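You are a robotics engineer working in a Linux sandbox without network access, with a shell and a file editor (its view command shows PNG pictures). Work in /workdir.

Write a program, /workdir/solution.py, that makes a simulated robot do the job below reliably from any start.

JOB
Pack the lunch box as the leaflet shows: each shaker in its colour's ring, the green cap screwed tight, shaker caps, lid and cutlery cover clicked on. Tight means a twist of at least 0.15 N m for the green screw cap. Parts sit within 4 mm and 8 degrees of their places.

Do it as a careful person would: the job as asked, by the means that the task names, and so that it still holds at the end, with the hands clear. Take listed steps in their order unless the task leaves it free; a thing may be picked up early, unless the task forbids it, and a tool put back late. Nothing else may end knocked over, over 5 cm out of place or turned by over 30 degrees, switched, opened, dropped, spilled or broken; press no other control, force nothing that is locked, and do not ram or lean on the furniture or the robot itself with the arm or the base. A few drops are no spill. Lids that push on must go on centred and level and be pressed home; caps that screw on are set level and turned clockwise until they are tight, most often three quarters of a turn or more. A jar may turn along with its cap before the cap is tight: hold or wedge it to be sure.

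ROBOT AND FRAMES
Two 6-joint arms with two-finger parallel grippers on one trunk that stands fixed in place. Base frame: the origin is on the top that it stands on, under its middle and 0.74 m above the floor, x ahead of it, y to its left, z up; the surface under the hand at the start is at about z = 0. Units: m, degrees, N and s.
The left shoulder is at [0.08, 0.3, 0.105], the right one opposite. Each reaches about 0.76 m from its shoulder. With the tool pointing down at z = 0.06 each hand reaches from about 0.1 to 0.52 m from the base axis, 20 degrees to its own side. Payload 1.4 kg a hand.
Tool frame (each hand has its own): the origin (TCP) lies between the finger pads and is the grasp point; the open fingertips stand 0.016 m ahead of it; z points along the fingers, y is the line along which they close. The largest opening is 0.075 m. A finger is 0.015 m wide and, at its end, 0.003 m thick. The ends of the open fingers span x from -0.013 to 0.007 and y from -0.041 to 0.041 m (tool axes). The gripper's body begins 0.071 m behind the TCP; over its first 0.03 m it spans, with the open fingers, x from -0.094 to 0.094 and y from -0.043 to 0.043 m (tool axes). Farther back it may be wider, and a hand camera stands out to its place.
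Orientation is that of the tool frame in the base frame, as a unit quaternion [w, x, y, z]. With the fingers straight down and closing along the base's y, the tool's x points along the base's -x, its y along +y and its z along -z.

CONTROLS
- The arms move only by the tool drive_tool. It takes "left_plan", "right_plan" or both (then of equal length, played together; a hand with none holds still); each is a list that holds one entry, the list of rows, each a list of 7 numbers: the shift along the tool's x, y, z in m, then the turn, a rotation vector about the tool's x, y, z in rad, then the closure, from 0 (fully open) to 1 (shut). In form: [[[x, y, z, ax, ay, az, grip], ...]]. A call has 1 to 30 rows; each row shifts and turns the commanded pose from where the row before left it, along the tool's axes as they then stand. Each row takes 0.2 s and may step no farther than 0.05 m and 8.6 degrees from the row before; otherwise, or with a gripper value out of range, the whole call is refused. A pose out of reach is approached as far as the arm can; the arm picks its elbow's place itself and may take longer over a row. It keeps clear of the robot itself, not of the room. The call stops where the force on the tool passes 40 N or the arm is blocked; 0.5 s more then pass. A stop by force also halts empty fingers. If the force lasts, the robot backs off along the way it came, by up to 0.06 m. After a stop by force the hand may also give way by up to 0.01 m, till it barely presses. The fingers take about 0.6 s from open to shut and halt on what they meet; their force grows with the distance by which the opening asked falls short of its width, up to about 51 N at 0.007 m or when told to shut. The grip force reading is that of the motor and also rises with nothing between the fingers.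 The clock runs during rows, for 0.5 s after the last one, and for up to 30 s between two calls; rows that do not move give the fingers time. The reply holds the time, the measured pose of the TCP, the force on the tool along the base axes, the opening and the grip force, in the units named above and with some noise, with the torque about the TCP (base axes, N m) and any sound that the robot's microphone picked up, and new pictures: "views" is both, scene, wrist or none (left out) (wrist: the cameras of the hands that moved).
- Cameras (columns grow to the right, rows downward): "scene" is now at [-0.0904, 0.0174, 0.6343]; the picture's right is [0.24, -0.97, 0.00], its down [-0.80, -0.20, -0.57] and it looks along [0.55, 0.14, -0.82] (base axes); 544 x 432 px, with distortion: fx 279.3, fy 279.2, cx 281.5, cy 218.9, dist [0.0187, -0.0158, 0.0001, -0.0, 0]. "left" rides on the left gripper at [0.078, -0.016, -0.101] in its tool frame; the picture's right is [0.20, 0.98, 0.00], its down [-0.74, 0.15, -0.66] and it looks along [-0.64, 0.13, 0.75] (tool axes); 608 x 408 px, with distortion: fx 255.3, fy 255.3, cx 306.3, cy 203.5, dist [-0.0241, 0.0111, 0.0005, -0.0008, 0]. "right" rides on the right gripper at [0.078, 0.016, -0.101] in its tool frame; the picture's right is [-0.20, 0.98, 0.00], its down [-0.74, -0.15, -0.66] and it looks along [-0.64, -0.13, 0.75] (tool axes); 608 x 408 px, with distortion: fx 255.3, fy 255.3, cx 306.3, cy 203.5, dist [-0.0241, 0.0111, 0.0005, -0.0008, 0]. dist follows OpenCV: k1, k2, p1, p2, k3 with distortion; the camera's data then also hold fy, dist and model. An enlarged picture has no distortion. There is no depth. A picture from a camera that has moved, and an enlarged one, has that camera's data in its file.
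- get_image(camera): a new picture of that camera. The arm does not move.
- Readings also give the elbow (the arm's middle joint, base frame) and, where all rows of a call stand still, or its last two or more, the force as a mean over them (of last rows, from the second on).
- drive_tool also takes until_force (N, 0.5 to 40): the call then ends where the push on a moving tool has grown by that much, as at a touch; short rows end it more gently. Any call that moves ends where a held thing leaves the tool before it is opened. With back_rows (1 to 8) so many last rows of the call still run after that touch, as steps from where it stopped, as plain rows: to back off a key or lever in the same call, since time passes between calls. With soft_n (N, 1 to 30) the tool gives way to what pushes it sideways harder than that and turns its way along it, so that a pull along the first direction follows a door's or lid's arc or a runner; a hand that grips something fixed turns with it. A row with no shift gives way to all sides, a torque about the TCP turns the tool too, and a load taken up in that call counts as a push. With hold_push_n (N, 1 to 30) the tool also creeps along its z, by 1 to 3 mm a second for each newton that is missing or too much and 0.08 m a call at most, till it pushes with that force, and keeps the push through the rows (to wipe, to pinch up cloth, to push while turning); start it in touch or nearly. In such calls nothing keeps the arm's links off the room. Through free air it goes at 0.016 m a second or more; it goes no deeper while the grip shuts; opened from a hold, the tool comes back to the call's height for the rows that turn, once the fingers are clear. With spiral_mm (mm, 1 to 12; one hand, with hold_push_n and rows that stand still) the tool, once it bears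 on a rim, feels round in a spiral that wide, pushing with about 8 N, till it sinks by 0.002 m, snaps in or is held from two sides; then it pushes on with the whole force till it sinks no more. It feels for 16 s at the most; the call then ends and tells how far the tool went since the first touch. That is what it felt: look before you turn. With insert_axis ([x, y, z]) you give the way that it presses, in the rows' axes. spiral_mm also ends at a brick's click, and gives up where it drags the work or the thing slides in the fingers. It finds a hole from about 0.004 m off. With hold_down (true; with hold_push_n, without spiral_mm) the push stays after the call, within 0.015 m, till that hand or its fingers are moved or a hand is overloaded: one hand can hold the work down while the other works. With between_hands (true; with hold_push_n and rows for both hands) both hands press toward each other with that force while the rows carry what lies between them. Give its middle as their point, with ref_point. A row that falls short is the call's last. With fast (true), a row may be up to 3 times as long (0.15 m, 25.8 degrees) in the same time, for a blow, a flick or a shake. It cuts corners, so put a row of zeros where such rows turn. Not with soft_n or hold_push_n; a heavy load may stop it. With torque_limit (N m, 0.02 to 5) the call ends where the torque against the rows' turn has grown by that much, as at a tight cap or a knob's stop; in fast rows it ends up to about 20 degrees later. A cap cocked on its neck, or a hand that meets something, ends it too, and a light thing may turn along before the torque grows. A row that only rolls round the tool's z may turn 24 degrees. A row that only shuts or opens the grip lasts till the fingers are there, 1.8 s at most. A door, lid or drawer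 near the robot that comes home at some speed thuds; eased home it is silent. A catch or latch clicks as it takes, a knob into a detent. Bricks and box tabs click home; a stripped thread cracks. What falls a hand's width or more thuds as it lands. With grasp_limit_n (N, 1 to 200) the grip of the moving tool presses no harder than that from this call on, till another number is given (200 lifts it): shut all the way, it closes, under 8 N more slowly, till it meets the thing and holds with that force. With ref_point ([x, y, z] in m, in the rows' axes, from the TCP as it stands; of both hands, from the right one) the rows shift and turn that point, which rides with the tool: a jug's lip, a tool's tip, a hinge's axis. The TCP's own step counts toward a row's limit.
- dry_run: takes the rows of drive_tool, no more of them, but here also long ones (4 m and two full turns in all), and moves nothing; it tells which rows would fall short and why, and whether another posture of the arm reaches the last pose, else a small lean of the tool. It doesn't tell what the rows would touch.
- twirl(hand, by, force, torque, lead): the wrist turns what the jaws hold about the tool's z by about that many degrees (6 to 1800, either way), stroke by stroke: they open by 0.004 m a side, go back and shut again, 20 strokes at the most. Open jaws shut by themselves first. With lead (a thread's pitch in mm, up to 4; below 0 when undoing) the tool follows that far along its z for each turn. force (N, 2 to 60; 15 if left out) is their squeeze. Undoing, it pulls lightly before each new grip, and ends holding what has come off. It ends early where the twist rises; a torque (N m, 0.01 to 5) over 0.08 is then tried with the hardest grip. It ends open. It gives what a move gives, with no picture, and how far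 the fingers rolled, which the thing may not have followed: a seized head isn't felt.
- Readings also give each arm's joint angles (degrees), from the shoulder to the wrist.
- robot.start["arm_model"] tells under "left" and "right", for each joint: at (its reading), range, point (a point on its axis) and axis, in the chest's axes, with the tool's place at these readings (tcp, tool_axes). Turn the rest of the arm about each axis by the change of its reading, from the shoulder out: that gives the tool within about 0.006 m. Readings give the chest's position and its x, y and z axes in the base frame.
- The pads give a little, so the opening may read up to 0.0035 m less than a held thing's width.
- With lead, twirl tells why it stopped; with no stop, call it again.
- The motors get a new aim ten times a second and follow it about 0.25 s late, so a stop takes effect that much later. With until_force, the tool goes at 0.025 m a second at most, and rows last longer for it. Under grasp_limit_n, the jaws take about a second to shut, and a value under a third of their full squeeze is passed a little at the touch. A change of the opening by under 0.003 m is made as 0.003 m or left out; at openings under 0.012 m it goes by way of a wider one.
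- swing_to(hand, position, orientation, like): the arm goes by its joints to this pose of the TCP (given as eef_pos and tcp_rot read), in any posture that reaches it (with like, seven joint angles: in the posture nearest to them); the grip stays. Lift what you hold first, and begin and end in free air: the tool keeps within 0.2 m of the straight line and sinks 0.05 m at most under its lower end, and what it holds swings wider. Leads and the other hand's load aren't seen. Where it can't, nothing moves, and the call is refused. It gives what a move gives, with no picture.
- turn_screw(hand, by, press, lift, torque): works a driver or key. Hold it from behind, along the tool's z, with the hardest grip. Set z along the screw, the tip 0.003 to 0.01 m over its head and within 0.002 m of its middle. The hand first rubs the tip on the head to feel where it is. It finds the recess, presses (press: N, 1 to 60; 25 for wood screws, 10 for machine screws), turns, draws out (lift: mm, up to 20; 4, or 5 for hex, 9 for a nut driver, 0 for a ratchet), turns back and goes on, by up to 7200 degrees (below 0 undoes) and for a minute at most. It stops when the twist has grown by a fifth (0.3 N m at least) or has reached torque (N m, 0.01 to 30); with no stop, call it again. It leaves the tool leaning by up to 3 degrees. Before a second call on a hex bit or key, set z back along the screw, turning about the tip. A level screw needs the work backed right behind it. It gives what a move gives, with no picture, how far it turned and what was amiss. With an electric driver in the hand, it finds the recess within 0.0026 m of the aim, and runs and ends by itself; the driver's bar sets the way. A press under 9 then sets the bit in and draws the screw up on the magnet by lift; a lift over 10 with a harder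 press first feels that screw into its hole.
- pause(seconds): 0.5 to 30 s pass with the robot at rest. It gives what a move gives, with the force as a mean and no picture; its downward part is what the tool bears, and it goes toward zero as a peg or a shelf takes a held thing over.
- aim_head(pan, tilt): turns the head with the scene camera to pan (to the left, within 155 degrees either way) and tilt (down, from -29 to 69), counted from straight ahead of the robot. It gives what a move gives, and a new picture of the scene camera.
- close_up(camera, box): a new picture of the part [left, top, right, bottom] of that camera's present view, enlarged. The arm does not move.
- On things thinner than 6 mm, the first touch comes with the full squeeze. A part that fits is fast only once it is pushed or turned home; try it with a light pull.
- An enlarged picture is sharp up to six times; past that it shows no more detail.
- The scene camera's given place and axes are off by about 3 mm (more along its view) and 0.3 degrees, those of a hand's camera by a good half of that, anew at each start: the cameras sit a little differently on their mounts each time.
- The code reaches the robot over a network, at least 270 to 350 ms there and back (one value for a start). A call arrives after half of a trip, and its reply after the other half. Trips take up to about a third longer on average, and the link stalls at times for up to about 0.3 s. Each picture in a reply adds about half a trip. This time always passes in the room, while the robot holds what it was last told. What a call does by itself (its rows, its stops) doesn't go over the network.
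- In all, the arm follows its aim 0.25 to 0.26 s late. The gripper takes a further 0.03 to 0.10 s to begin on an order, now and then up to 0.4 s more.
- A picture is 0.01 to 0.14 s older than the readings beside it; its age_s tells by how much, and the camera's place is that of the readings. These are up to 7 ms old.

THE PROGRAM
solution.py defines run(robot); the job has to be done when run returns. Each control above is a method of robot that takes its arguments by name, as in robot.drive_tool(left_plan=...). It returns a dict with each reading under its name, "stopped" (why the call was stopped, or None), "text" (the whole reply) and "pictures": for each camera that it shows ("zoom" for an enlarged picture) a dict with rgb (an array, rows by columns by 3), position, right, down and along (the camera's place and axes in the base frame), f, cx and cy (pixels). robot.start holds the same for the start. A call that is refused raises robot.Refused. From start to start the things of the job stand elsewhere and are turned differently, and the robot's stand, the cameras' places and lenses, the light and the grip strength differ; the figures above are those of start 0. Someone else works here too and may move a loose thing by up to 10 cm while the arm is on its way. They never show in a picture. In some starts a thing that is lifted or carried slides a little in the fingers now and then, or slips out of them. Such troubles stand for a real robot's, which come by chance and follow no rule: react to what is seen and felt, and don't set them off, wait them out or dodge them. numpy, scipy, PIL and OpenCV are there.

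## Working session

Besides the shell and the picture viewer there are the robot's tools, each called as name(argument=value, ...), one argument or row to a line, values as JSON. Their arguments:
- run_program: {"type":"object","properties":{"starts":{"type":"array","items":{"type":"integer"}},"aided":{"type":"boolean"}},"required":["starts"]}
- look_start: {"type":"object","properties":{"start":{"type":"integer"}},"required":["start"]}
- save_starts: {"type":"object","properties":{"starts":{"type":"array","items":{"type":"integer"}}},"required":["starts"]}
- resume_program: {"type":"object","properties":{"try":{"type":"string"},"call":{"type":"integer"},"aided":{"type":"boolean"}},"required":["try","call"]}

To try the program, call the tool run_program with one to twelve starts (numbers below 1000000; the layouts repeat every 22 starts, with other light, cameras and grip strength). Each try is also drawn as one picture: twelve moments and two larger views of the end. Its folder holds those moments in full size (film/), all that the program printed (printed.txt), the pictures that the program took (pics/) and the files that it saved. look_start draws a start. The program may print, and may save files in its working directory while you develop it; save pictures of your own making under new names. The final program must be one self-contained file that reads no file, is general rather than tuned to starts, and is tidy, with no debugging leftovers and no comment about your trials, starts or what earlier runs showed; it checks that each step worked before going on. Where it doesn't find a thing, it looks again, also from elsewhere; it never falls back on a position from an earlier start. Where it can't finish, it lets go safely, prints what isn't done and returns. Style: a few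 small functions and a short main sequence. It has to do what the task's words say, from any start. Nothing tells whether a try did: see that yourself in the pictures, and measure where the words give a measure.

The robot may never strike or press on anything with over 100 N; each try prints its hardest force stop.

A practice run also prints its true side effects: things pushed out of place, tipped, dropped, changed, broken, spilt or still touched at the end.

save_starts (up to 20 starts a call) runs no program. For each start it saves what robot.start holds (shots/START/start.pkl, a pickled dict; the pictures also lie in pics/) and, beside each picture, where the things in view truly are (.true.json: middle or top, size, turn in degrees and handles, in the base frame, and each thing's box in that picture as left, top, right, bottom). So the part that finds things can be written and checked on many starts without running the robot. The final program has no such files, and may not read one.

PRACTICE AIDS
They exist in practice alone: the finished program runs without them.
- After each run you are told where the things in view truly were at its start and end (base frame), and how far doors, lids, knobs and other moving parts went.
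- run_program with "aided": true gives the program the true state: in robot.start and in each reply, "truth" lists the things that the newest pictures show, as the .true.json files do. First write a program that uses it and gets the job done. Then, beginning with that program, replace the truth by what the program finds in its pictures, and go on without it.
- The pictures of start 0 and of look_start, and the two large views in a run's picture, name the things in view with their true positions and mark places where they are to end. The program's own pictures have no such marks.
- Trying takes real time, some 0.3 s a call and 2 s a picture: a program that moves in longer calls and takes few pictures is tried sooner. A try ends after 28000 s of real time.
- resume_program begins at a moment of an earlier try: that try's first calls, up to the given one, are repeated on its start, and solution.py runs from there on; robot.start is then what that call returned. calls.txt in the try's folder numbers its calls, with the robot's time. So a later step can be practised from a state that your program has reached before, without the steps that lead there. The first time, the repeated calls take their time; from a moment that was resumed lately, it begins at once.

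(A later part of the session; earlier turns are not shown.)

```bash
cd /workdir; cat src/a_geometry.py src/b_solids.py src/c_parts.py
```

```text
"""Packs the lunch box as its leaflet shows. Lengths are in mm, angles in degrees; a pose is a 4 x 4 matrix."""
from collections import namedtuple
from copy import copy
from functools import cached_property, lru_cache
from itertools import product

import cv2
import numpy as np
from numpy.linalg import inv, norm
from scipy.optimize import least_squares
from scipy.spatial import ConvexHull
from scipy.spatial.transform import Rotation

cv2.setNumThreads(1)


# ---------------------------------------------------------------- poses

def pose(shift=(0, 0, 0), turn=(0, 0, 0)):
    """The pose with this shift and this rotation vector."""
    result = np.eye(4)
    result[:3, :3] = cv2.Rodrigues(np.radians(np.asarray(turn, float)))[0]
    result[:3, 3] = shift
    return result


def shift(x=0.0, y=0.0, z=0.0):
    return pose((x, y, z))


def turn(x=0.0, y=0.0, z=0.0):
    return pose(turn=(x, y, z))


def twist(of):
    """The shift and the rotation vector of a pose, as six numbers."""
    return np.r_[of[:3, 3], Rotation.from_matrix(of[:3, :3]).as_rotvec(degrees=True)]


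def carried(by, points):
    return np.asarray(points, float) @ by[:3, :3].T + by[:3, 3]


def apart(first, second):
    """How far two poses lie from each other, seen from above."""
    return norm(first[:2, 3] - second[:2, 3])


def heading(vector):
    return np.degrees(np.arctan2(vector[1], vector[0]))


def wrapped(angle, period=360.0):
    return (angle + period / 2) % period - period / 2


def lean(of):
    """The angle between a pose's z axis and the upright."""
    return np.degrees(np.arccos(np.clip(of[2, 2], -1, 1)))


def level(of, z=None):
    """The upright pose at the same place and with the same heading."""
    return pose((of[0, 3], of[1, 3], of[2, 3] if z is None else z), (0, 0, heading(of[:, 0])))
# ---------------------------------------------------------------- solids

def block(length, width, low, high, x=0.0, y=0.0):
    return np.array([(x + i * length / 2, y + j * width / 2, z) for i in (-1, 1) for j in (-1, 1) for z in (low, high)])


def lathe(profile, x=0.0, y=0.0, sides=24):
    """The points of a round body, from pairs of radius and height."""
    angle = np.arange(sides) * 2 * np.pi / sides
    return np.vstack([np.c_[x + r * np.cos(angle), y + r * np.sin(angle), np.full(sides, z)] for r, z in profile])


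def drum(radius, low, high, x=0.0, y=0.0):
    return lathe([(radius, low), (radius, high)], x, y)


def globe(radius):
    return lathe([(radius * np.cos(a), radius * np.sin(a)) for a in np.radians(np.arange(-81, 82, 18))], sides=20)


def rounded(length, width, low, high, radius, x=0.0, y=0.0):
    """A block with all edges rounded."""
    corners = block(length - 2 * radius, width - 2 * radius, low + radius, high - radius, x, y)
    bulge = lathe([(radius * np.cos(a), radius * np.sin(a)) for a in np.radians([-90, -60, -30, 0, 30, 60, 90])], sides=12)
    return (corners[:, None] + bulge).reshape(-1, 3)


class Solid:
    """A convex body of one colour, less a convex hollow that opens where it meets the body's faces."""

    def __init__(self, colour, points, hollow=None):
        self.colour = colour
        self.points = np.asarray(points, float)
        self.middle = (self.points.min(0) + self.points.max(0)) / 2
        self.radius = norm(self.points - self.middle, axis=1).max()
        hulls = [ConvexHull(p) for p in (points, hollow) if p is not None]
        self.planes = [np.unique(hull.equations.round(5), axis=0) for hull in hulls]
        self.edges = np.concatenate([self._edges(hull) for hull in hulls])
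        if hollow is not None:
            outer, inner = self.planes
            self.planes[1] = inner[norm(inner[:, None] - outer, axis=2).min(1) > 1e-3]

    @staticmethod
    def _edges(hull):
        """For each edge: its two ends and the normals of its two faces."""
        face, corner = np.nonzero(hull.neighbors > np.arange(len(hull.neighbors))[:, None])
        ends = [hull.points[hull.simplices[face, (corner + k) % 3]] for k in (1, 2)]
        normals = [hull.equations[face, :3], hull.equations[hull.neighbors[face, corner], :3]]
        return np.stack(ends + normals, 1)[(normals[0] * normals[1]).sum(1) < 0.9999]

    @staticmethod
    def _span(planes, eye, rays):
        """Where rays enter and leave a convex hull, and the faces there."""
        slope = rays @ planes[:, :3].T
        reach = -(planes[:, :3] @ eye + planes[:, 3]) / np.where(slope == 0, 1e-12, slope)
        enter, leave = np.where(slope < 0, reach, -np.inf), np.where(slope >= 0, reach, np.inf)
        return enter.max(1), leave.min(1), planes[enter.argmax(1), :3], -planes[leave.argmin(1), :3]

    def hit(self, eye, rays):
        """How far unit rays go to this solid (infinite where they miss it), and its normal there."""
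        depth, normal = np.full(len(rays), np.inf), np.zeros((len(rays), 3))
        way = self.middle - eye
        near = way @ way - (rays @ way) ** 2 < self.radius ** 2
        if near.any():
            enter, leave, facing, _ = self._span(self.planes[0], eye, rays[near])
            if len(self.planes) > 1:
                first, last, _, inner = self._span(self.planes[1], eye, rays[near])
                through = (first <= enter + 0.01) & (last > enter)
                enter, facing = np.where(through, last, enter), np.where(through[:, None], inner, facing)
            depth[near], normal[near] = np.where((enter < leave - 0.01) & (enter > 0), enter, np.inf), facing
        return depth, normal

    def distance(self, points):
        """How far points lie outside this solid, at the least."""
        outside = [(points @ planes[:, :3].T + planes[:, 3]).max(-1) for planes in self.planes]
        return outside[0] if len(outside) == 1 else np.maximum(outside[0], -outside[1])

    def rim(self, count):
        """Points round the footprint: their places, their outward normals, and the solid's bottom and top there."""
        corners = self.points[ConvexHull(self.points[:, :2]).vertices, :2]
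        sides = np.roll(corners, -1, 0) - corners
        lengths = norm(sides, axis=1)
        ends = np.sqrt(lengths).cumsum()
        mark = (np.arange(count) + 0.5) * ends[-1] / count
        side = np.searchsorted(ends, mark)
        places = corners[side] + sides[side] * (1 - (ends[side] - mark) / np.sqrt(lengths[side]))[:, None]
        normals = sides[side, ::-1] * (1, -1) / lengths[side, None]
        spans = [self._span(self.planes[0], np.r_[point, 0], np.array([[0, 0, 1.0]]))[:2] for point in places - 1.2 * normals]
        return places, normals, np.array(spans)[..., 0]


def cast(bodies, eye, rays):
    """Traces unit rays to bodies (pairs of solids and pose). Gives depth, colour name and normal for each ray."""
    depth, colour, normal = np.full(len(rays), np.inf), np.full(len(rays), 'wood', 'U8'), np.zeros((len(rays), 3))
    for solids, at in bodies:
        own_eye, own_rays = carried(inv(at), eye), rays @ at[:3, :3]
        for solid in solids:
            reach, facing = solid.hit(own_eye, own_rays)
            nearer = reach < depth
            depth[nearer], colour[nearer], normal[nearer] = reach[nearer], solid.colour, facing[nearer] @ at[:3, :3].T
    return depth, colour, normal


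def clearance(points, margins, bodies):
    """For each set of points: how far all of them keep from the table and from the bodies, beyond their margins."""
    gaps = points[..., 2] - margins + 8
    low, high = (points - margins[:, None]).min((0, 1)) - 20, (points + margins[:, None]).max((0, 1)) + 20
    for solids, at in bodies:
        for solid in solids:
            corners = carried(at, solid.points)
            if (corners.min(0) > high).any() or (corners.max(0) < low).any():
                continue
            near = ((points - carried(at, solid.middle)) ** 2).sum(-1) < (solid.radius + margins + 20) ** 2
            if near.any():
                apart = solid.distance(carried(inv(at), points[near])) - np.broadcast_to(margins, near.shape)[near]
                gaps[near] = np.minimum(gaps[near], apart)
    return np.minimum(gaps.min(-1), 20)
# ---------------------------------------------------------------- parts

# For each colour: its tint less that of the table's wood, and how much that varies.
COLOURS = {
    'wood': ((0, 0, 0), (0.45, 0.04, 0.06)),
    'teal': ((-0.5, -0.85, 0.27), (0.6, 0.22, 0.08)),
    'white': ((0.25, -0.12, 0.21), (0.3, 0.04, 0.05)),
    'black': ((-1.3, -0.08, 0.17), (0.3, 0.1, 0.1)),
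    'steel': ((-0.27, -0.11, 0.18), (0.2, 0.04, 0.05)),
    'green': ((-0.33, -0.55, -0.65), (0.4, 0.12, 0.2)),
    'orange': ((-0.29, 0.43, -0.58), (0.4, 0.08, 0.2)),
    'tomato': ((-0.33, 0.18, -1.2), (0.4, 0.06, 0.3)),
    'blue': ((-0.15, -0.62, 0.65), (0.4, 0.14, 0.12)),
    'yellow': ((-0.1, 0.02, -0.39), (0.3, 0.1, 0.11)),
    'amber': ((-0.69, 0.1, -0.6), (0.3, 0.05, 0.18)),
    'slate': ((-0.23, -0.21, 0.47), (0.35, 0.06, 0.06)),
    'walnut': ((-1.0, 0.18, -0.15), (0.3, 0.06, 0.08)),
    'oak': ((-0.4, 0.06, -0.12), (0.3, 0.05, 0.08)),
    'robot': ((-1.2, -0.1, 0.2), (0.4, 0.1, 0.1)),
}


class Kind:
    """A kind of thing, with its origin under its middle and x along its length.

    It looks the same after a turn by `period` (0: round). The first `telling` solids are those to search for, in
    steps of `step`, at the height `foot`; a find needs that `merit`. Each of the `holds` is a heading, a place along
    and across it, and the width there; the fingers cover the heights `pads` and close with `force`."""

    def __init__(self, solids, period, step, telling=1, merit=0.45, foot=0, holds=(), pads=(0, 0), force=50):
        self.solids, self.period, self.step, self.merit, self.foot = solids, period, step, merit, foot
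        self.holds, self.pads, self.force, self.soft = holds, pads, force, force < 5
        self.rims = [(solid.colour, *solid.rim(32 // telling)) for solid in solids[:telling]]
        self.hem = np.concatenate([np.c_[places, spans[:, k]] for _, places, _, spans in self.rims for k in (0, 1)])
        self.points = np.concatenate([solid.points for solid in solids])
        self.radius, self.height = norm(self.points[:, :2], axis=1).max(), self.points[:, 2].max()
        self.thin = np.ptp(self.points[:, 1]) < 5


def ring(colour, bore, x):
    """A ring on the box's floor, with its lead-in."""
    return [Solid(colour, drum(bore + 3, FLOOR, 11.1, x, ROW), drum(bore, FLOOR, 11.1, x, ROW)),
            Solid(colour, drum(bore + 3, 11.1, 13.3, x, ROW), lathe([(bore, 11.1), (bore + 2.8, 13.3)], x, ROW))]


def slot(angle, wall):
    """The two ribs on a wall of the box that take a divider."""
    profile = ((2, FLOOR), (5, FLOOR), (2, 35.5), (5, 39.5), (4.2, 39.5))
    return [Solid('teal', carried(turn(z=angle), [(x, side * y, z) for x in (wall - 5, wall) for y, z in profile])) for side in (-1, 1)]


def shaker(colour):
    solids = [Solid(colour, drum(10, 0, 35.5)), Solid('steel', lathe([(8.1, 35.5), (8.1, 40.5), (7, 42.7)]))]
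    return Kind(solids, 0, 2.5, 2, holds=[(0, 0, 0, 20)], pads=(19, 35), force=25)


def shaker_cap(colour):
    return Kind([Solid(colour, lathe([(11.9, 0), (11.9, 11.2), (7, 12)]))], 0, 2.5, holds=[(0, 0, 0, 23.8)], pads=(1.5, 11))


def cutlery(colour, head):
    solids = [Solid(colour, rounded(93, 10.2, 0, 8, 2.8, -21)), Solid(colour, head)]
    return Kind(solids, 360, 3, 2, foot=12, holds=[(0, -5, 0, 10), (180, 5, 0, 10)], pads=(-0.5, 8), force=25)


def divider(length, notch, places):
    solids = [Solid('white', block(length, 3, 0, 36), block(4, 3, notch, notch + 18))]
    return Kind(solids, 180, 5, foot=6, holds=[(0, x, 0, 3) for x in places], pads=(20, 36), force=25)


FLOOR, ROW = 3.6, 35.75
POT_X, SALT_X, PEPPER_X, SEATS_X = 28.6, 66.6, 95.3, (22.9, 55.8, 88.7)
BOX = Kind([Solid('teal', block(226, 146, 0, 42), block(220, 140, FLOOR, 42)),
            *ring('white', 10.75, SALT_X), *ring('black', 10.75, PEPPER_X), *ring('teal', 20.75, POT_X),
            *slot(0, 110), *slot(90, 70), *slot(180, 110), *slot(270, 70),
            *(Solid('teal', drum(11, FLOOR, 5.5, x, -ROW), drum(8, FLOOR, 5.5, x, -ROW)) for x in SEATS_X)], 360, 9,
           holds=[(angle, 25, across, 3) for angle, across in ((0, 71.5), (0, -71.5), (180, 71.5), (180, -71.5))], pads=(26, 42))
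LID = Kind([Solid('teal', block(233.5, 153.5, 0, 25)),
            Solid('teal', np.r_[block(149.5, 55.5, 25, 35.8), block(145.3, 51.3, 38, 38)], block(144.5, 50.5, 25, 38)),
            Solid('teal', block(144.5, 2.6, 25, 34.3))], 180, 9, holds=[(0, 0, 0, 55.5)], pads=(27, 38))
COVER = Kind([Solid('white', block(157, 62.6, 0, 9)), Solid('white', block(48.5, 11.4, 9, 20))], 180, 5,
             holds=[(0, 0, 0, 12), (90, 0, 0, 50)], pads=(10.5, 20))
LONG_DIVIDER, SHORT_DIVIDER = divider(219, 18, [0]), divider(139, 0, [-18, 28])
ICE_PACK = Kind([Solid('blue', rounded(92, 45, 0, 36, 3.5))], 180, 5, holds=[(0, 0, 0, 45)], pads=(19, 33), force=25)
FRITTATA = Kind([Solid('yellow', rounded(43, 43, 0, 30, 3))], 90, 4, holds=[(0, 0, 0, 43)], pads=(13, 28), force=3)
TOMATO = Kind([Solid('tomato', globe(12) + (0, 0, 12))], 0, 2.5, holds=[(0, 0, 0, 24)], pads=(6, 18), force=3)
POT = Kind([Solid('amber', drum(20, 0, 34)), Solid('white', lathe([(17.2, 34), (17.2, 42.7), (16, 44)]), drum(14, 34, 44))],
           0, 2.5, 2, holds=[(0, 0, 0, 40)], pads=(18, 34), force=15)
SALT, PEPPER, WHITE_CAP, BLACK_CAP = shaker('white'), shaker('black'), shaker_cap('white'), shaker_cap('black')
GREEN_CAP = Kind([Solid('green', lathe([(21.2, 0), (21.2, 11.9), (18.5, 15.5)]))], 0, 3, holds=[(0, 0, 0, 43)], pads=(1.5, 12))
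SPOON = cutlery('green', lathe([(6, 0.2), (10, 8)]) * (2.24, 1, 1) + (46, 0, 0))
FORK = cutlery('orange', np.r_[block(31.5, 20, 2.5, 5.5, 51.75), block(1, 9, 2.5, 5.5, 25.5)])

LEAFLET = Kind([Solid('teal', carried(turn(y=30), block(0.6, 94.5, 13, 75, -0.3, -150))),
                Solid('white', [(x, y, z) for x, z in ((0, 0), (151, 262), (186, 0)) for y in (-213, 213)])], 360, 8)
BOARD = Kind([Solid('walnut', block(240, 226, 0, 10)), Solid('yellow', block(214, 200, 10, 40))], 180, 9, merit=0.2)
TRAY = Kind([Solid('slate', block(146, 62, 0, 6))], 180, 6)
DISH = Kind([Solid('white', block(163, 46, 0, 6))], 180, 5)
RACK = Kind([Solid('oak', block(100, 15, 0, 19, 0, y)) for y in (-31, -13, 13, 31)], 180, 5)
REST = Kind([Solid('oak', block(10, 86, 0, 12, x)) for x in (-42, 42)], 180, 5)
RACKED = Kind([Solid('white', block(219, 3, 6, 42, 0, 22)), Solid('white', block(139, 3, 6, 42, 0, -22)), *RACK.solids], 360, 5, 2)

THINGS = {'leaflet': LEAFLET, 'box': BOX, 'lid': LID, 'cover': COVER, 'rack': RACK, 'long divider': LONG_DIVIDER,
          'short divider': SHORT_DIVIDER, 'board': BOARD, 'tray': TRAY, 'dish': DISH, 'ice pack': ICE_PACK,
          'frittata 1': FRITTATA, 'frittata 2': FRITTATA, 'tomato 1': TOMATO, 'tomato 2': TOMATO, 'tomato 3': TOMATO,
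          'pot': POT, 'salt shaker': SALT, 'pepper shaker': PEPPER, 'green cap': GREEN_CAP, 'white cap': WHITE_CAP,
          'black cap': BLACK_CAP, 'spoon': SPOON, 'fork': FORK, 'rest': REST}
```

```bash
cd /workdir; cat src/d_fit.py src/e_kin.py src/f_search.py
```

```text
# ---------------------------------------------------------------- pictures and outline fitting

TINT_AXES = np.float32([[1 / 3, 1 / 3, 1 / 3], [1, -1, 0], [0, -1, 1]])


def tints(rgb):
    """Log brightness, log red over green and log blue over green: light and exposure only add to these."""
    return np.log(np.float32(rgb) + 6) @ TINT_AXES.T


class View:
    """A picture without distortion, with its camera's pose and what of the robot may hide things in it."""

    def __init__(self, picture):
        self.focal = np.array([picture['f'], picture.get('fy', picture['f'])])
        self.centre = np.array([picture['cx'], picture['cy']])
        self.lens = np.array([[self.focal[0], 0, self.centre[0]], [0, self.focal[1], self.centre[1]], [0, 0, 1]])
        self.rgb = picture['rgb']
        if picture.get('dist') is not None:
            self.rgb = cv2.undistort(self.rgb, self.lens, np.array(picture['dist'], float))
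        self.size = np.array(self.rgb.shape[1::-1])
        self.smooth = cv2.GaussianBlur(np.float32(self.rgb), (0, 0), 0.7)
        axes = Rotation.from_matrix(np.c_[picture['right'], picture['down'], picture['along']])
        self.pose = pose(1000 * np.array(picture['position']), axes.as_rotvec(degrees=True))
        self.screens, self._likeness = [], {}

    @cached_property
    def tint(self):
        """The picture's tints less that of the table, which is the commonest one near that of pale wood."""
        whole = tints(self.smooth)
        ground = self.at_height(np.mgrid[:self.size[1]:6, :self.size[0]:6].transpose(1, 2, 0)[..., ::-1], 0)
        near = norm(ground - (250, 150, 0), axis=2) < 800
        tint = whole[::6, ::6][near | (near.mean() < 0.1)]
        wood = np.array([np.median(tint[:, 0]) + 0.3, 0.17, -0.31])
        for within in (0.13, 0.09, 0.06):
            near = tint[(norm(tint[:, 1:] - wood[1:], axis=1) < within) & (tint[:, 0] > wood[0] - 1)]
            if len(near) > 60:
                wood = np.median(near, 0)
        return whole - np.float32(wood)

    def likeness(self, colour):
        """A picture of how well each pixel matches a colour, from 0 to 100."""
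        if colour not in self._likeness:
            tint, spread = np.float32(COLOURS[colour])
            off = cv2.transform(np.square((self.tint - tint) / spread), np.ones((1, 3)))
            self._likeness[colour] = np.int16(100 / (1 + (off / 6) ** 3))
        return self._likeness[colour]

    def shows(self, colour, points):
        """How well the picture matches a colour at rows of points, from 0 to 1; -1 outside the picture."""
        local = cv2.transform(np.float32(points), self.lens @ inv(self.pose)[:3])
        depth = np.maximum(local[..., 2], 1e-3)
        found = cv2.remap(self.likeness(colour), local[..., 0] / depth, local[..., 1] / depth, cv2.INTER_NEAREST, borderValue=-100)
        return found / np.float32(100)

    @property
    def eye(self):
        return self.pose[:3, 3]

    def pixels(self, points):
        local = carried(inv(self.pose), points)
        return local[..., :2] / np.maximum(local[..., 2:], 1e-3) * self.focal + self.centre

    def rays(self, pixels):
        flat = (np.asarray(pixels, float) - self.centre) / self.focal
        rays = np.concatenate([flat, np.ones_like(flat[..., :1])], -1) @ self.pose[:3, :3].T
        return rays / norm(rays, axis=-1, keepdims=True)

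    def at_height(self, pixels, z):
        rays = self.rays(pixels)
        return self.eye + rays * (z - self.eye[2]) / np.minimum(rays[..., 2:], -1e-3)

    def inside(self, pixels, margin=4):
        return ((pixels > margin) & (pixels < self.size - 1 - margin)).all(-1)

    def crop(self, points):
        """The box in the picture to enlarge for these points."""
        pixels = np.clip(self.pixels(points), 0, self.size)
        half = self.size * np.clip((np.ptp(pixels, axis=0) + 24) / self.size, 1 / 6, 1).max() / 2
        middle = np.clip((pixels.min(0) + pixels.max(0)) / 2, half, self.size - half)
        return [int(edge) for edge in np.r_[middle - half, middle + half]]

    def sample(self, pixels):
        pixels = np.float32(pixels)
        return cv2.remap(self.smooth, pixels[..., 0], pixels[..., 1], cv2.INTER_LINEAR, borderMode=cv2.BORDER_REPLICATE)


class Outline:
    """The points on a body's edges that a view should show, and the change of colour expected across each."""

    def __init__(self, view, solids, at, others=(), most=500):
        self.view = view
        points, along = self._edge_points(solids, at, most)
        pixels = view.pixels(carried(at, points))
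        across = (view.pixels(carried(at, points + 0.1 * along)) - pixels)[:, ::-1] * (1, -1)
        across /= norm(across, axis=1, keepdims=True) + 1e-9
        depth = norm(carried(at, points) - view.eye, axis=1)
        gap = np.maximum(1.5, 0.4 * view.focal[0] / depth)[:, None]
        rays = view.rays(np.r_[pixels - gap * across, pixels, pixels + gap * across])
        traced = cast([(solids, at), *others, *view.screens], view.eye, rays)
        reach, colour, normal = (np.array(np.split(part, 3)) for part in traced)
        reach = np.minimum(reach, 1e4)
        seam = (colour[0] == colour[2]) & ((normal[0] * normal[2]).sum(1) > 0.95) & (abs(reach[0] - reach[2]) < 4)
        keep = (reach[1] > depth - 1.5) & ~seam & (colour != 'robot').all(0)
        self.points, self.across, self.origin = points[keep], across[keep], pixels[keep]
        self.change = np.array([np.subtract(COLOURS[b][0], COLOURS[a][0]) for a, b in colour[::2, keep].T]).reshape(-1, 3)
        self.change[:, 0] = np.sign(self.change[:, 0]) * np.maximum(abs(self.change[:, 0]) - 0.7, 0) / 2
        self.coloured = norm(self.change, axis=1) > 0.1

    def _edge_points(self, solids, at, most):
        view, eye = self.view, carried(inv(at), self.view.eye)
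        start, end, first, second = np.concatenate([solid.edges for solid in solids]).transpose(1, 0, 2)
        horizon = ((start - eye) * first).sum(1) * ((start - eye) * second).sum(1) < 0
        keep = horizon | ((first * second).sum(1) < 0.8)
        start, way = start[keep], (end - start)[keep]
        length = np.r_[0, norm(way, axis=1).cumsum()]
        mark = np.linspace(0, length[-1], 8 * most + 2)[1:-1]
        edge = np.searchsorted(length, mark) - 1
        along = way[edge] / norm(way[edge], axis=1, keepdims=True)
        points = start[edge] + along * (mark - length[edge])[:, None]
        shown = np.flatnonzero(view.inside(view.pixels(carried(at, points))))
        apart = 2.5 * norm(eye) / view.focal[0] / (mark[1] - mark[0])
        shown = shown[::int(max(len(shown) / most, apart, 0.5) + 0.5)]
        return points[shown], along[shown]

    def search(self, span):
        """Looks across each edge point. Gives the offsets (pixels) and strengths of the likely edges there."""
        pitch = max(1.0, span / 16)
        steps = np.arange(-np.ceil(span / pitch) - 4, np.ceil(span / pitch) + 5) * pitch
        line = self.origin[:, None] + steps[:, None] * self.across[:, None]
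        side = self.across[:, None, ::-1] * (1.2, -1.2)
        colours = (self.view.sample(line) + self.view.sample(line + side) + self.view.sample(line - side)) / 3
        profile = tints(colours)
        slope, contrast = (norm(values[:, 4:-2] - values[:, 2:-4], axis=2) for values in (colours, profile))
        before, peak, after = slope[:, :-2], slope[:, 1:-1], slope[:, 2:]
        offset = steps[4:-4] + pitch * np.clip((after - before) / (2 * (2 * peak - before - after) + 1e-6), -0.5, 0.5)
        strength = ((peak >= before) & (peak > after)) * (1 - 1 / (1 + (contrast[:, 1:-1] / 0.07) ** 2))
        step = (profile[:, 6:-2] + profile[:, 7:-1] - profile[:, 2:-6] - profile[:, 1:-7]) / 2
        match = np.einsum('psc,pc->ps', step, self.change) / ((self.change ** 2).sum(1, keepdims=True) + 1e-6)
        return offset, strength * np.where(self.coloured[:, None], np.clip(2.5 * match - 0.2, 0.03, 1), 0.5)

    def misses(self, at):
        """How far each point lies across its edge from where the search began, and how that goes with the pose."""
        tried = [at] + [at @ pose(d[:3], d[3:]) for d in 0.01 * np.eye(6)]
        across = ((self.view.pixels([carried(t, self.points) for t in tried]) - self.origin) * self.across).sum(2)
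        return across[0], (across[1:] - across[0]).T / 0.01


class Fit:
    """Fits a body's pose to its edges in some views.

    `loose` says how far the body may have shifted and turned from the guess, about the pose `pivot` if one is
    given, and `span` how far to look for edges. `score` is the share of colour edges that the pictures bear out,
    `doubt` what is left uncertain."""

    def __init__(self, views, solids, guess, loose, span, others=(), pivot=None, most=500):
        self.guess, self.pose = guess, guess
        self.score, self.count, self.doubt = 0.0, 0, np.maximum(loose, 1e-3)
        lever = np.eye(4) if pivot is None else inv(pivot) @ guess
        seen = np.array([twist(lever @ pose(d[:3], d[3:]) @ inv(lever)) for d in 0.01 * np.eye(6)]) / 0.01 / self.doubt
        self.prior = seen @ seen.T
        for wide in (span, span / 2.5, span / 8):
            self.outlines = [Outline(view, solids, self.pose, others, most) for view in views]
            self.outlines = [outline for outline in self.outlines if len(outline.points) > 5]
            if not self.outlines:
                return
            scales = [self._scale(outline) for outline in self.outlines]
            found = [outline.search(max(wide * s, 4)) for outline, s in zip(self.outlines, scales)]
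            for window in wide * np.array([0.6, 0.4, 0.28, 0.2]):
                self._step(found, scales, window, wide == span)
        self._rate(found, scales)

    def _scale(self, outline):
        """Pixels to the millimetre."""
        return outline.view.focal[0] / np.median(norm(carried(self.pose, outline.points) - outline.view.eye, axis=1))

    def _step(self, found, scales, within, coarse):
        weight = self.prior
        pull = -weight @ twist(inv(self.guess) @ self.pose)
        for outline, (offset, strength), scale in zip(self.outlines, found, scales):
            now, slope = outline.misses(self.pose)
            miss, window = offset - now[:, None], max(within * scale, 0.9)
            belief = strength * np.exp(-0.5 * (miss / window) ** 2)
            belief *= np.where(outline.coloured, 1, 0.3 if coarse else 1)[:, None] / (belief.sum(1, keepdims=True) + 0.15)
            trust = min(30 / len(now), 1) / max(min(window, 2.5), 0.25 * scale) ** 2
            weight = weight + trust * slope.T @ (slope * belief.sum(1, keepdims=True))
            pull = pull + trust * slope.T @ (belief * miss).sum(1)
        step = np.linalg.solve(weight, pull)
        self.pose, self.doubt = self.pose @ pose(step[:3], step[3:]), np.sqrt(np.diag(inv(weight)))

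    def _rate(self, found, scales):
        borne, coloured = [], []
        for outline, (offset, strength), scale in zip(self.outlines, found, scales):
            close = abs(offset - outline.misses(self.pose)[0][:, None]) < max(1.3, 0.7 * scale)
            borne.append(np.minimum((strength * close).max(1) / 0.4, 1))
            coloured.append(outline.coloured)
        borne, coloured = np.concatenate(borne), np.concatenate(coloured)
        self.count = len(borne)
        self.score = np.average(borne, weights=np.where(coloured, 1, 0.15))
# ---------------------------------------------------------------- kinematics

SIDE = {'left': 1, 'right': -1}
LOWEST = np.array([-148, -88, 20, -88, 2, -118])
HIGHEST = np.array([173, 118, 175, 88, 178, 118])
DOWN, HEAD = turn(y=180), (-160, 0, 640, 1)
UPPER_ARM, FOREARM, WRIST_DROP, TOOL = 264.0, (245.0, 60.0), 74.0, (44.0, 0.0, 166.3)


def foot(hand):
    """Where an arm's first axis stands, at the height of the shoulder."""
    return np.array([60.0, 300.0 * SIDE[hand], 105.0])


def links(hand, joints):
    """The poses of shoulder, elbow, wrist, hand and tool."""
    side = SIDE[hand]
    shoulder = pose(foot(hand), (0, 0, -side * joints[0])) @ pose((20, 0, 0), (0, joints[1], 0))
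    elbow = shoulder @ pose((0, 0, UPPER_ARM), (0, joints[2] - 90, 0))
    wrist = elbow @ pose((FOREARM[0], 0, FOREARM[1]), (0, joints[3] - 90, 0))
    palm = wrist @ pose((0, 0, -WRIST_DROP), (side * (joints[4] - 90), 0, 0)) @ turn(z=side * joints[5]) @ DOWN
    return shoulder, elbow, wrist, palm, palm @ pose(TOOL)


def tool_at(hand, joints):
    return links(hand, joints)[-1]


def joints_for(hand, tool):
    """The joint angles for a tool pose; beyond the arm's length the elbow comes out below its range."""
    side = SIDE[hand]
    palm = carried(tool, np.negative(TOOL)) - foot(hand)
    yaw = heading(palm)
    axes = turn(z=-yaw) @ tool @ DOWN
    pitch, sway, roll = heading(axes[2::-2, 2]), -np.degrees(np.arcsin(axes[1, 2])), heading(axes[1, 1::-1])
    out = norm(palm[:2]) - 20 + WRIST_DROP * np.sin(np.radians(pitch))
    up = palm[2] + WRIST_DROP * np.cos(np.radians(pitch))
    upper, fore, span = UPPER_ARM, norm(FOREARM), np.hypot(out, up)
    shoulder = np.degrees(np.arctan2(out, up) - np.arccos(np.clip((upper ** 2 + span ** 2 - fore ** 2) / (2 * upper * span), -1, 1)))
    elbow = np.degrees(np.arccos(np.clip((span ** 2 - upper ** 2 - fore ** 2) / (2 * upper * fore), -1, 1))) + heading(FOREARM)
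    elbow -= max(span - upper - fore, 0)
    return np.array([-side * yaw, shoulder, elbow, pitch + 180 - shoulder - elbow, 90 + side * sway, side * roll])


def burden(joints):
    """The torque of the arm's own weight at each joint, in N m."""
    upper, fore, pitch = np.radians(np.cumsum(joints[1:4]) - (0, 90, 180))
    wrist = -1.6 * np.sin(pitch)
    elbow = wrist + 4.9 * np.cos(fore) + 1.45 * np.sin(fore)
    return np.array([0, elbow + 8.1 * np.sin(upper), elbow, wrist, 0.63 * np.cos(np.radians(joints[4])) * np.cos(pitch), 0])


def crowding(hand, tool):
    """How much room a hand has before the robot's own guard keeps it from its stand or from the other arm."""
    side = SIDE[hand]
    body, camera = carried(tool, [(-28, 0, -56), (94, -20 * side, -95)]) * (1, side, 1)
    zones = ((body, (60, 300, 0), (60, 300, 101), 144), (body, (60, 232, 0), (60, 368, 44), 122),
             (camera, (60, 300, 0), (60, 300, 101), 88), (body, (60, -300, 0), (60, -300, 400), 225),
             (body, (-60, 0, 0), (-10, 0, 480), 115), (camera, (-60, 0, 0), (-10, 0, 480), 80))
    points, low, high, radius = (np.array(column) for column in zip(*zones))
    return (norm(points - np.clip(points, low, high), axis=1) - radius).min()


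def finger(side):
    """A finger's cross-sections from tip to root, its inner face at y = 0."""
    return [block(7 - back, thick, z, z, (7 + back) / 2, side * thick / 2)[::2]
            for z, back, thick in ((16, -5, 2.5), (-16, -37, 7.5), (-54, -75, 24), (-72, -96, 24))]


FINGERS = {side: [Solid('robot', np.vstack(finger(side)[:2])), Solid('robot', np.vstack(finger(side)[1:]))] for side in (-1, 1)}
FINGERTIPS = [Solid('black', [(x, side * (37.7 + y), z) for z, back, thick in ((15.5, -3, 2), (13, -6.6, 3), (-16, -30, 7.5))
                              for x in (6.3, back) for y in (0, thick)]) for side in (-1, 1)]
PAD = np.array([(x, 0, z) for z in np.arange(15.5, -12, -1) for x in np.arange(6, max(z - 19, -13), -1)])
PALM = [Solid('robot', block(106, 92, -95, -70, -43)), Solid('robot', drum(30, -200, -95, -44))]
LIMBS = [[Solid('robot', block(80, 80, -40, 304))], [Solid('robot', block(325, 76, -38, 98, 122))],
         [Solid('robot', block(130, 80, -105, 35, 30))]]
STAND = [*(Solid('robot', points) for y in (-300, 300) for points in (drum(42, 0, 140, 60, y), block(72, 202, 0, 6, 60, y))),
         Solid('robot', drum(55, 0, 20)), Solid('robot', np.r_[drum(28, 0, 1), drum(28, 480, 481, -125)])]


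def hand_bodies(tool, opening):
    return [(PALM, tool)] + [(FINGERS[side], tool @ shift(y=side * opening / 2)) for side in (-1, 1)]


def hand_points(hand, opening):
    """Points all over a hand, and how far to keep things from each."""
    points = []
    for z in (16, 11, 5, -1, -8, -16, -28, -40, -54):
        back, thick = z - 21, np.interp(z, (-54, -16, 16), (24, 7.5, 2.5))
        for x in np.linspace(7, back, 2 + int((7 - back) / (6.5 if z > -20 else 14))):
            points += [(x, side * (opening / 2 + thick), z, max(-z / 12, 0)) for side in (-1, 1)]
    points += [(x, y * max(40, opening / 2 + 20), -72, 12) for x in (-90, -44, 3) for y in (-1, 0, 1)]
    points = np.array([*points, (89, -16 * SIDE[hand], -116, 26), (40, -8 * SIDE[hand], -122, 14), (-44, 0, -130, 38),
                       (-44, 0, -185, 45), (-44, 0, -240, 50)])
    return points[:, :3], points[:, 3]
# ---------------------------------------------------------------- finding things

def within_reach(points):
    return (np.hypot(points[:, 0] - 60, abs(points[:, 1]) - 300) < 780) & (points[:, 0] > -130)


def rim_match(view, kind, places, z, gap, stride=1):
    """For places (x, y, heading): how well the picture has the kind's colours inside its outline and not outside."""
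    angle = np.radians(places[:, 2])
    spin, middle = np.complex64(np.exp(1j * angle))[:, None], np.complex64(places[:, :2] @ (1, 1j))[:, None]
    steps = []
    for colour, points, normals, spans in kind.rims:
        points, normals = (np.complex64(part[::stride] @ (1, 1j)) * spin for part in (points, normals))
        points += middle
        far_side = ((points - complex(*view.eye[:2])) * normals.conj()).real > 0
        heights = np.where(far_side, *np.float32(z + spans[::stride, ::-1].T))
        probes = (points + way * normals for way in (-gap, gap))
        inner, outer = (view.shows(colour, cv2.merge([probe.real, probe.imag, heights])) for probe in probes)
        steps.append(np.where(np.minimum(inner, outer) < 0, 0.2, inner * (1 - 0.9 * outer)))
    return np.hstack(steps).mean(1)


def candidates(view, kind, z, around, radius, count):
    """The best few places of a kind in one picture, each as its match and its pose."""
    stride = max(1, int(0.6 * kind.step * view.focal[0] / norm(view.eye - np.r_[around[:2], 0])))
    coloured = cv2.dilate(view.likeness(kind.rims[0][0])[::stride, ::stride], np.ones((5, 5))) > 50
    spots = view.at_height(np.argwhere(coloured)[:, ::-1] * stride, z + kind.rims[0][3].mean())
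    spots[:, :2] = (spots[:, :2] / kind.step).round() * kind.step
    near = (norm(spots[:, :2] - around[:2], axis=1) < radius + kind.radius) & within_reach(spots)
    spots = np.unique(spots[near].round(2), axis=0)
    if len(spots):
        ways = spots - view.eye
        spots = spots[cast(view.screens, view.eye, ways / norm(ways, axis=1, keepdims=True))[0] > norm(ways, axis=1)]
    if not len(spots):
        return []
    middle = kind.rims[0][1].mean(0)
    headings = np.arange(0, max(kind.period, 1), np.degrees(1.4 * kind.step / norm(kind.rims[0][1] - middle, axis=1).max()))
    offsets = np.array([np.r_[-turn(z=angle)[:2, :2] @ middle, angle] for angle in headings])
    places = (spots[:, None] * (1, 1, 0) + offsets).reshape(-1, 3)
    for stride, kept in ((4, 1500), (1, 300)):
        batches = np.array_split(places, len(places) // 20000 + 1)
        match = np.concatenate([rim_match(view, kind, batch, z, kind.step, stride) for batch in batches])
        best = np.argsort(-match)[:kept]
        places, match = places[best], match[best]
    found = []
    for value, (x, y, angle) in zip(match, places):
        if value > 0.25 and len(found) < count and all(norm(at[:2, 3] - (x, y)) > 5 * kind.step for _, at in found):
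            found.append((value, pose((x, y, z), (0, 0, angle))))
    return found


def search(views, kind, z, around, radius, count=1, others=()):
    """The likely poses of a kind of thing at a height and near a point, the best first, each with its merit."""
    rough = [(value, at, view) for view in views for value, at in candidates(view, kind, z, around, radius, count + 2)]
    fitted = []
    for _, at, view in sorted(rough, key=lambda item: -item[0])[:3 * count + 4]:
        for guess in (at, at @ turn(z=180)) if kind is BOX else (at,):
            loose = (2 * kind.step, 2 * kind.step, 0, 0, 0, 6 if kind.period else 0)
            fit = Fit([view], kind.solids, guess, loose, 2 * kind.step, others, most=250)
            place = np.r_[fit.pose[:2, 3], heading(fit.pose[:, 0])]
            match = rim_match(view, kind, place[None], z, 1 + 0.4 * kind.step)[0]
            if norm(place[:2] - around[:2]) < radius:
                fitted.append((np.sqrt(match * fit.score), fit.pose))
    found = []
    for merit, at in sorted(fitted, key=lambda item: -item[0]):
        if all(norm(at[:2, 3] - other[:2, 3]) > 5 * kind.step for _, other in found):
            found.append((merit, at))
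    return found
```

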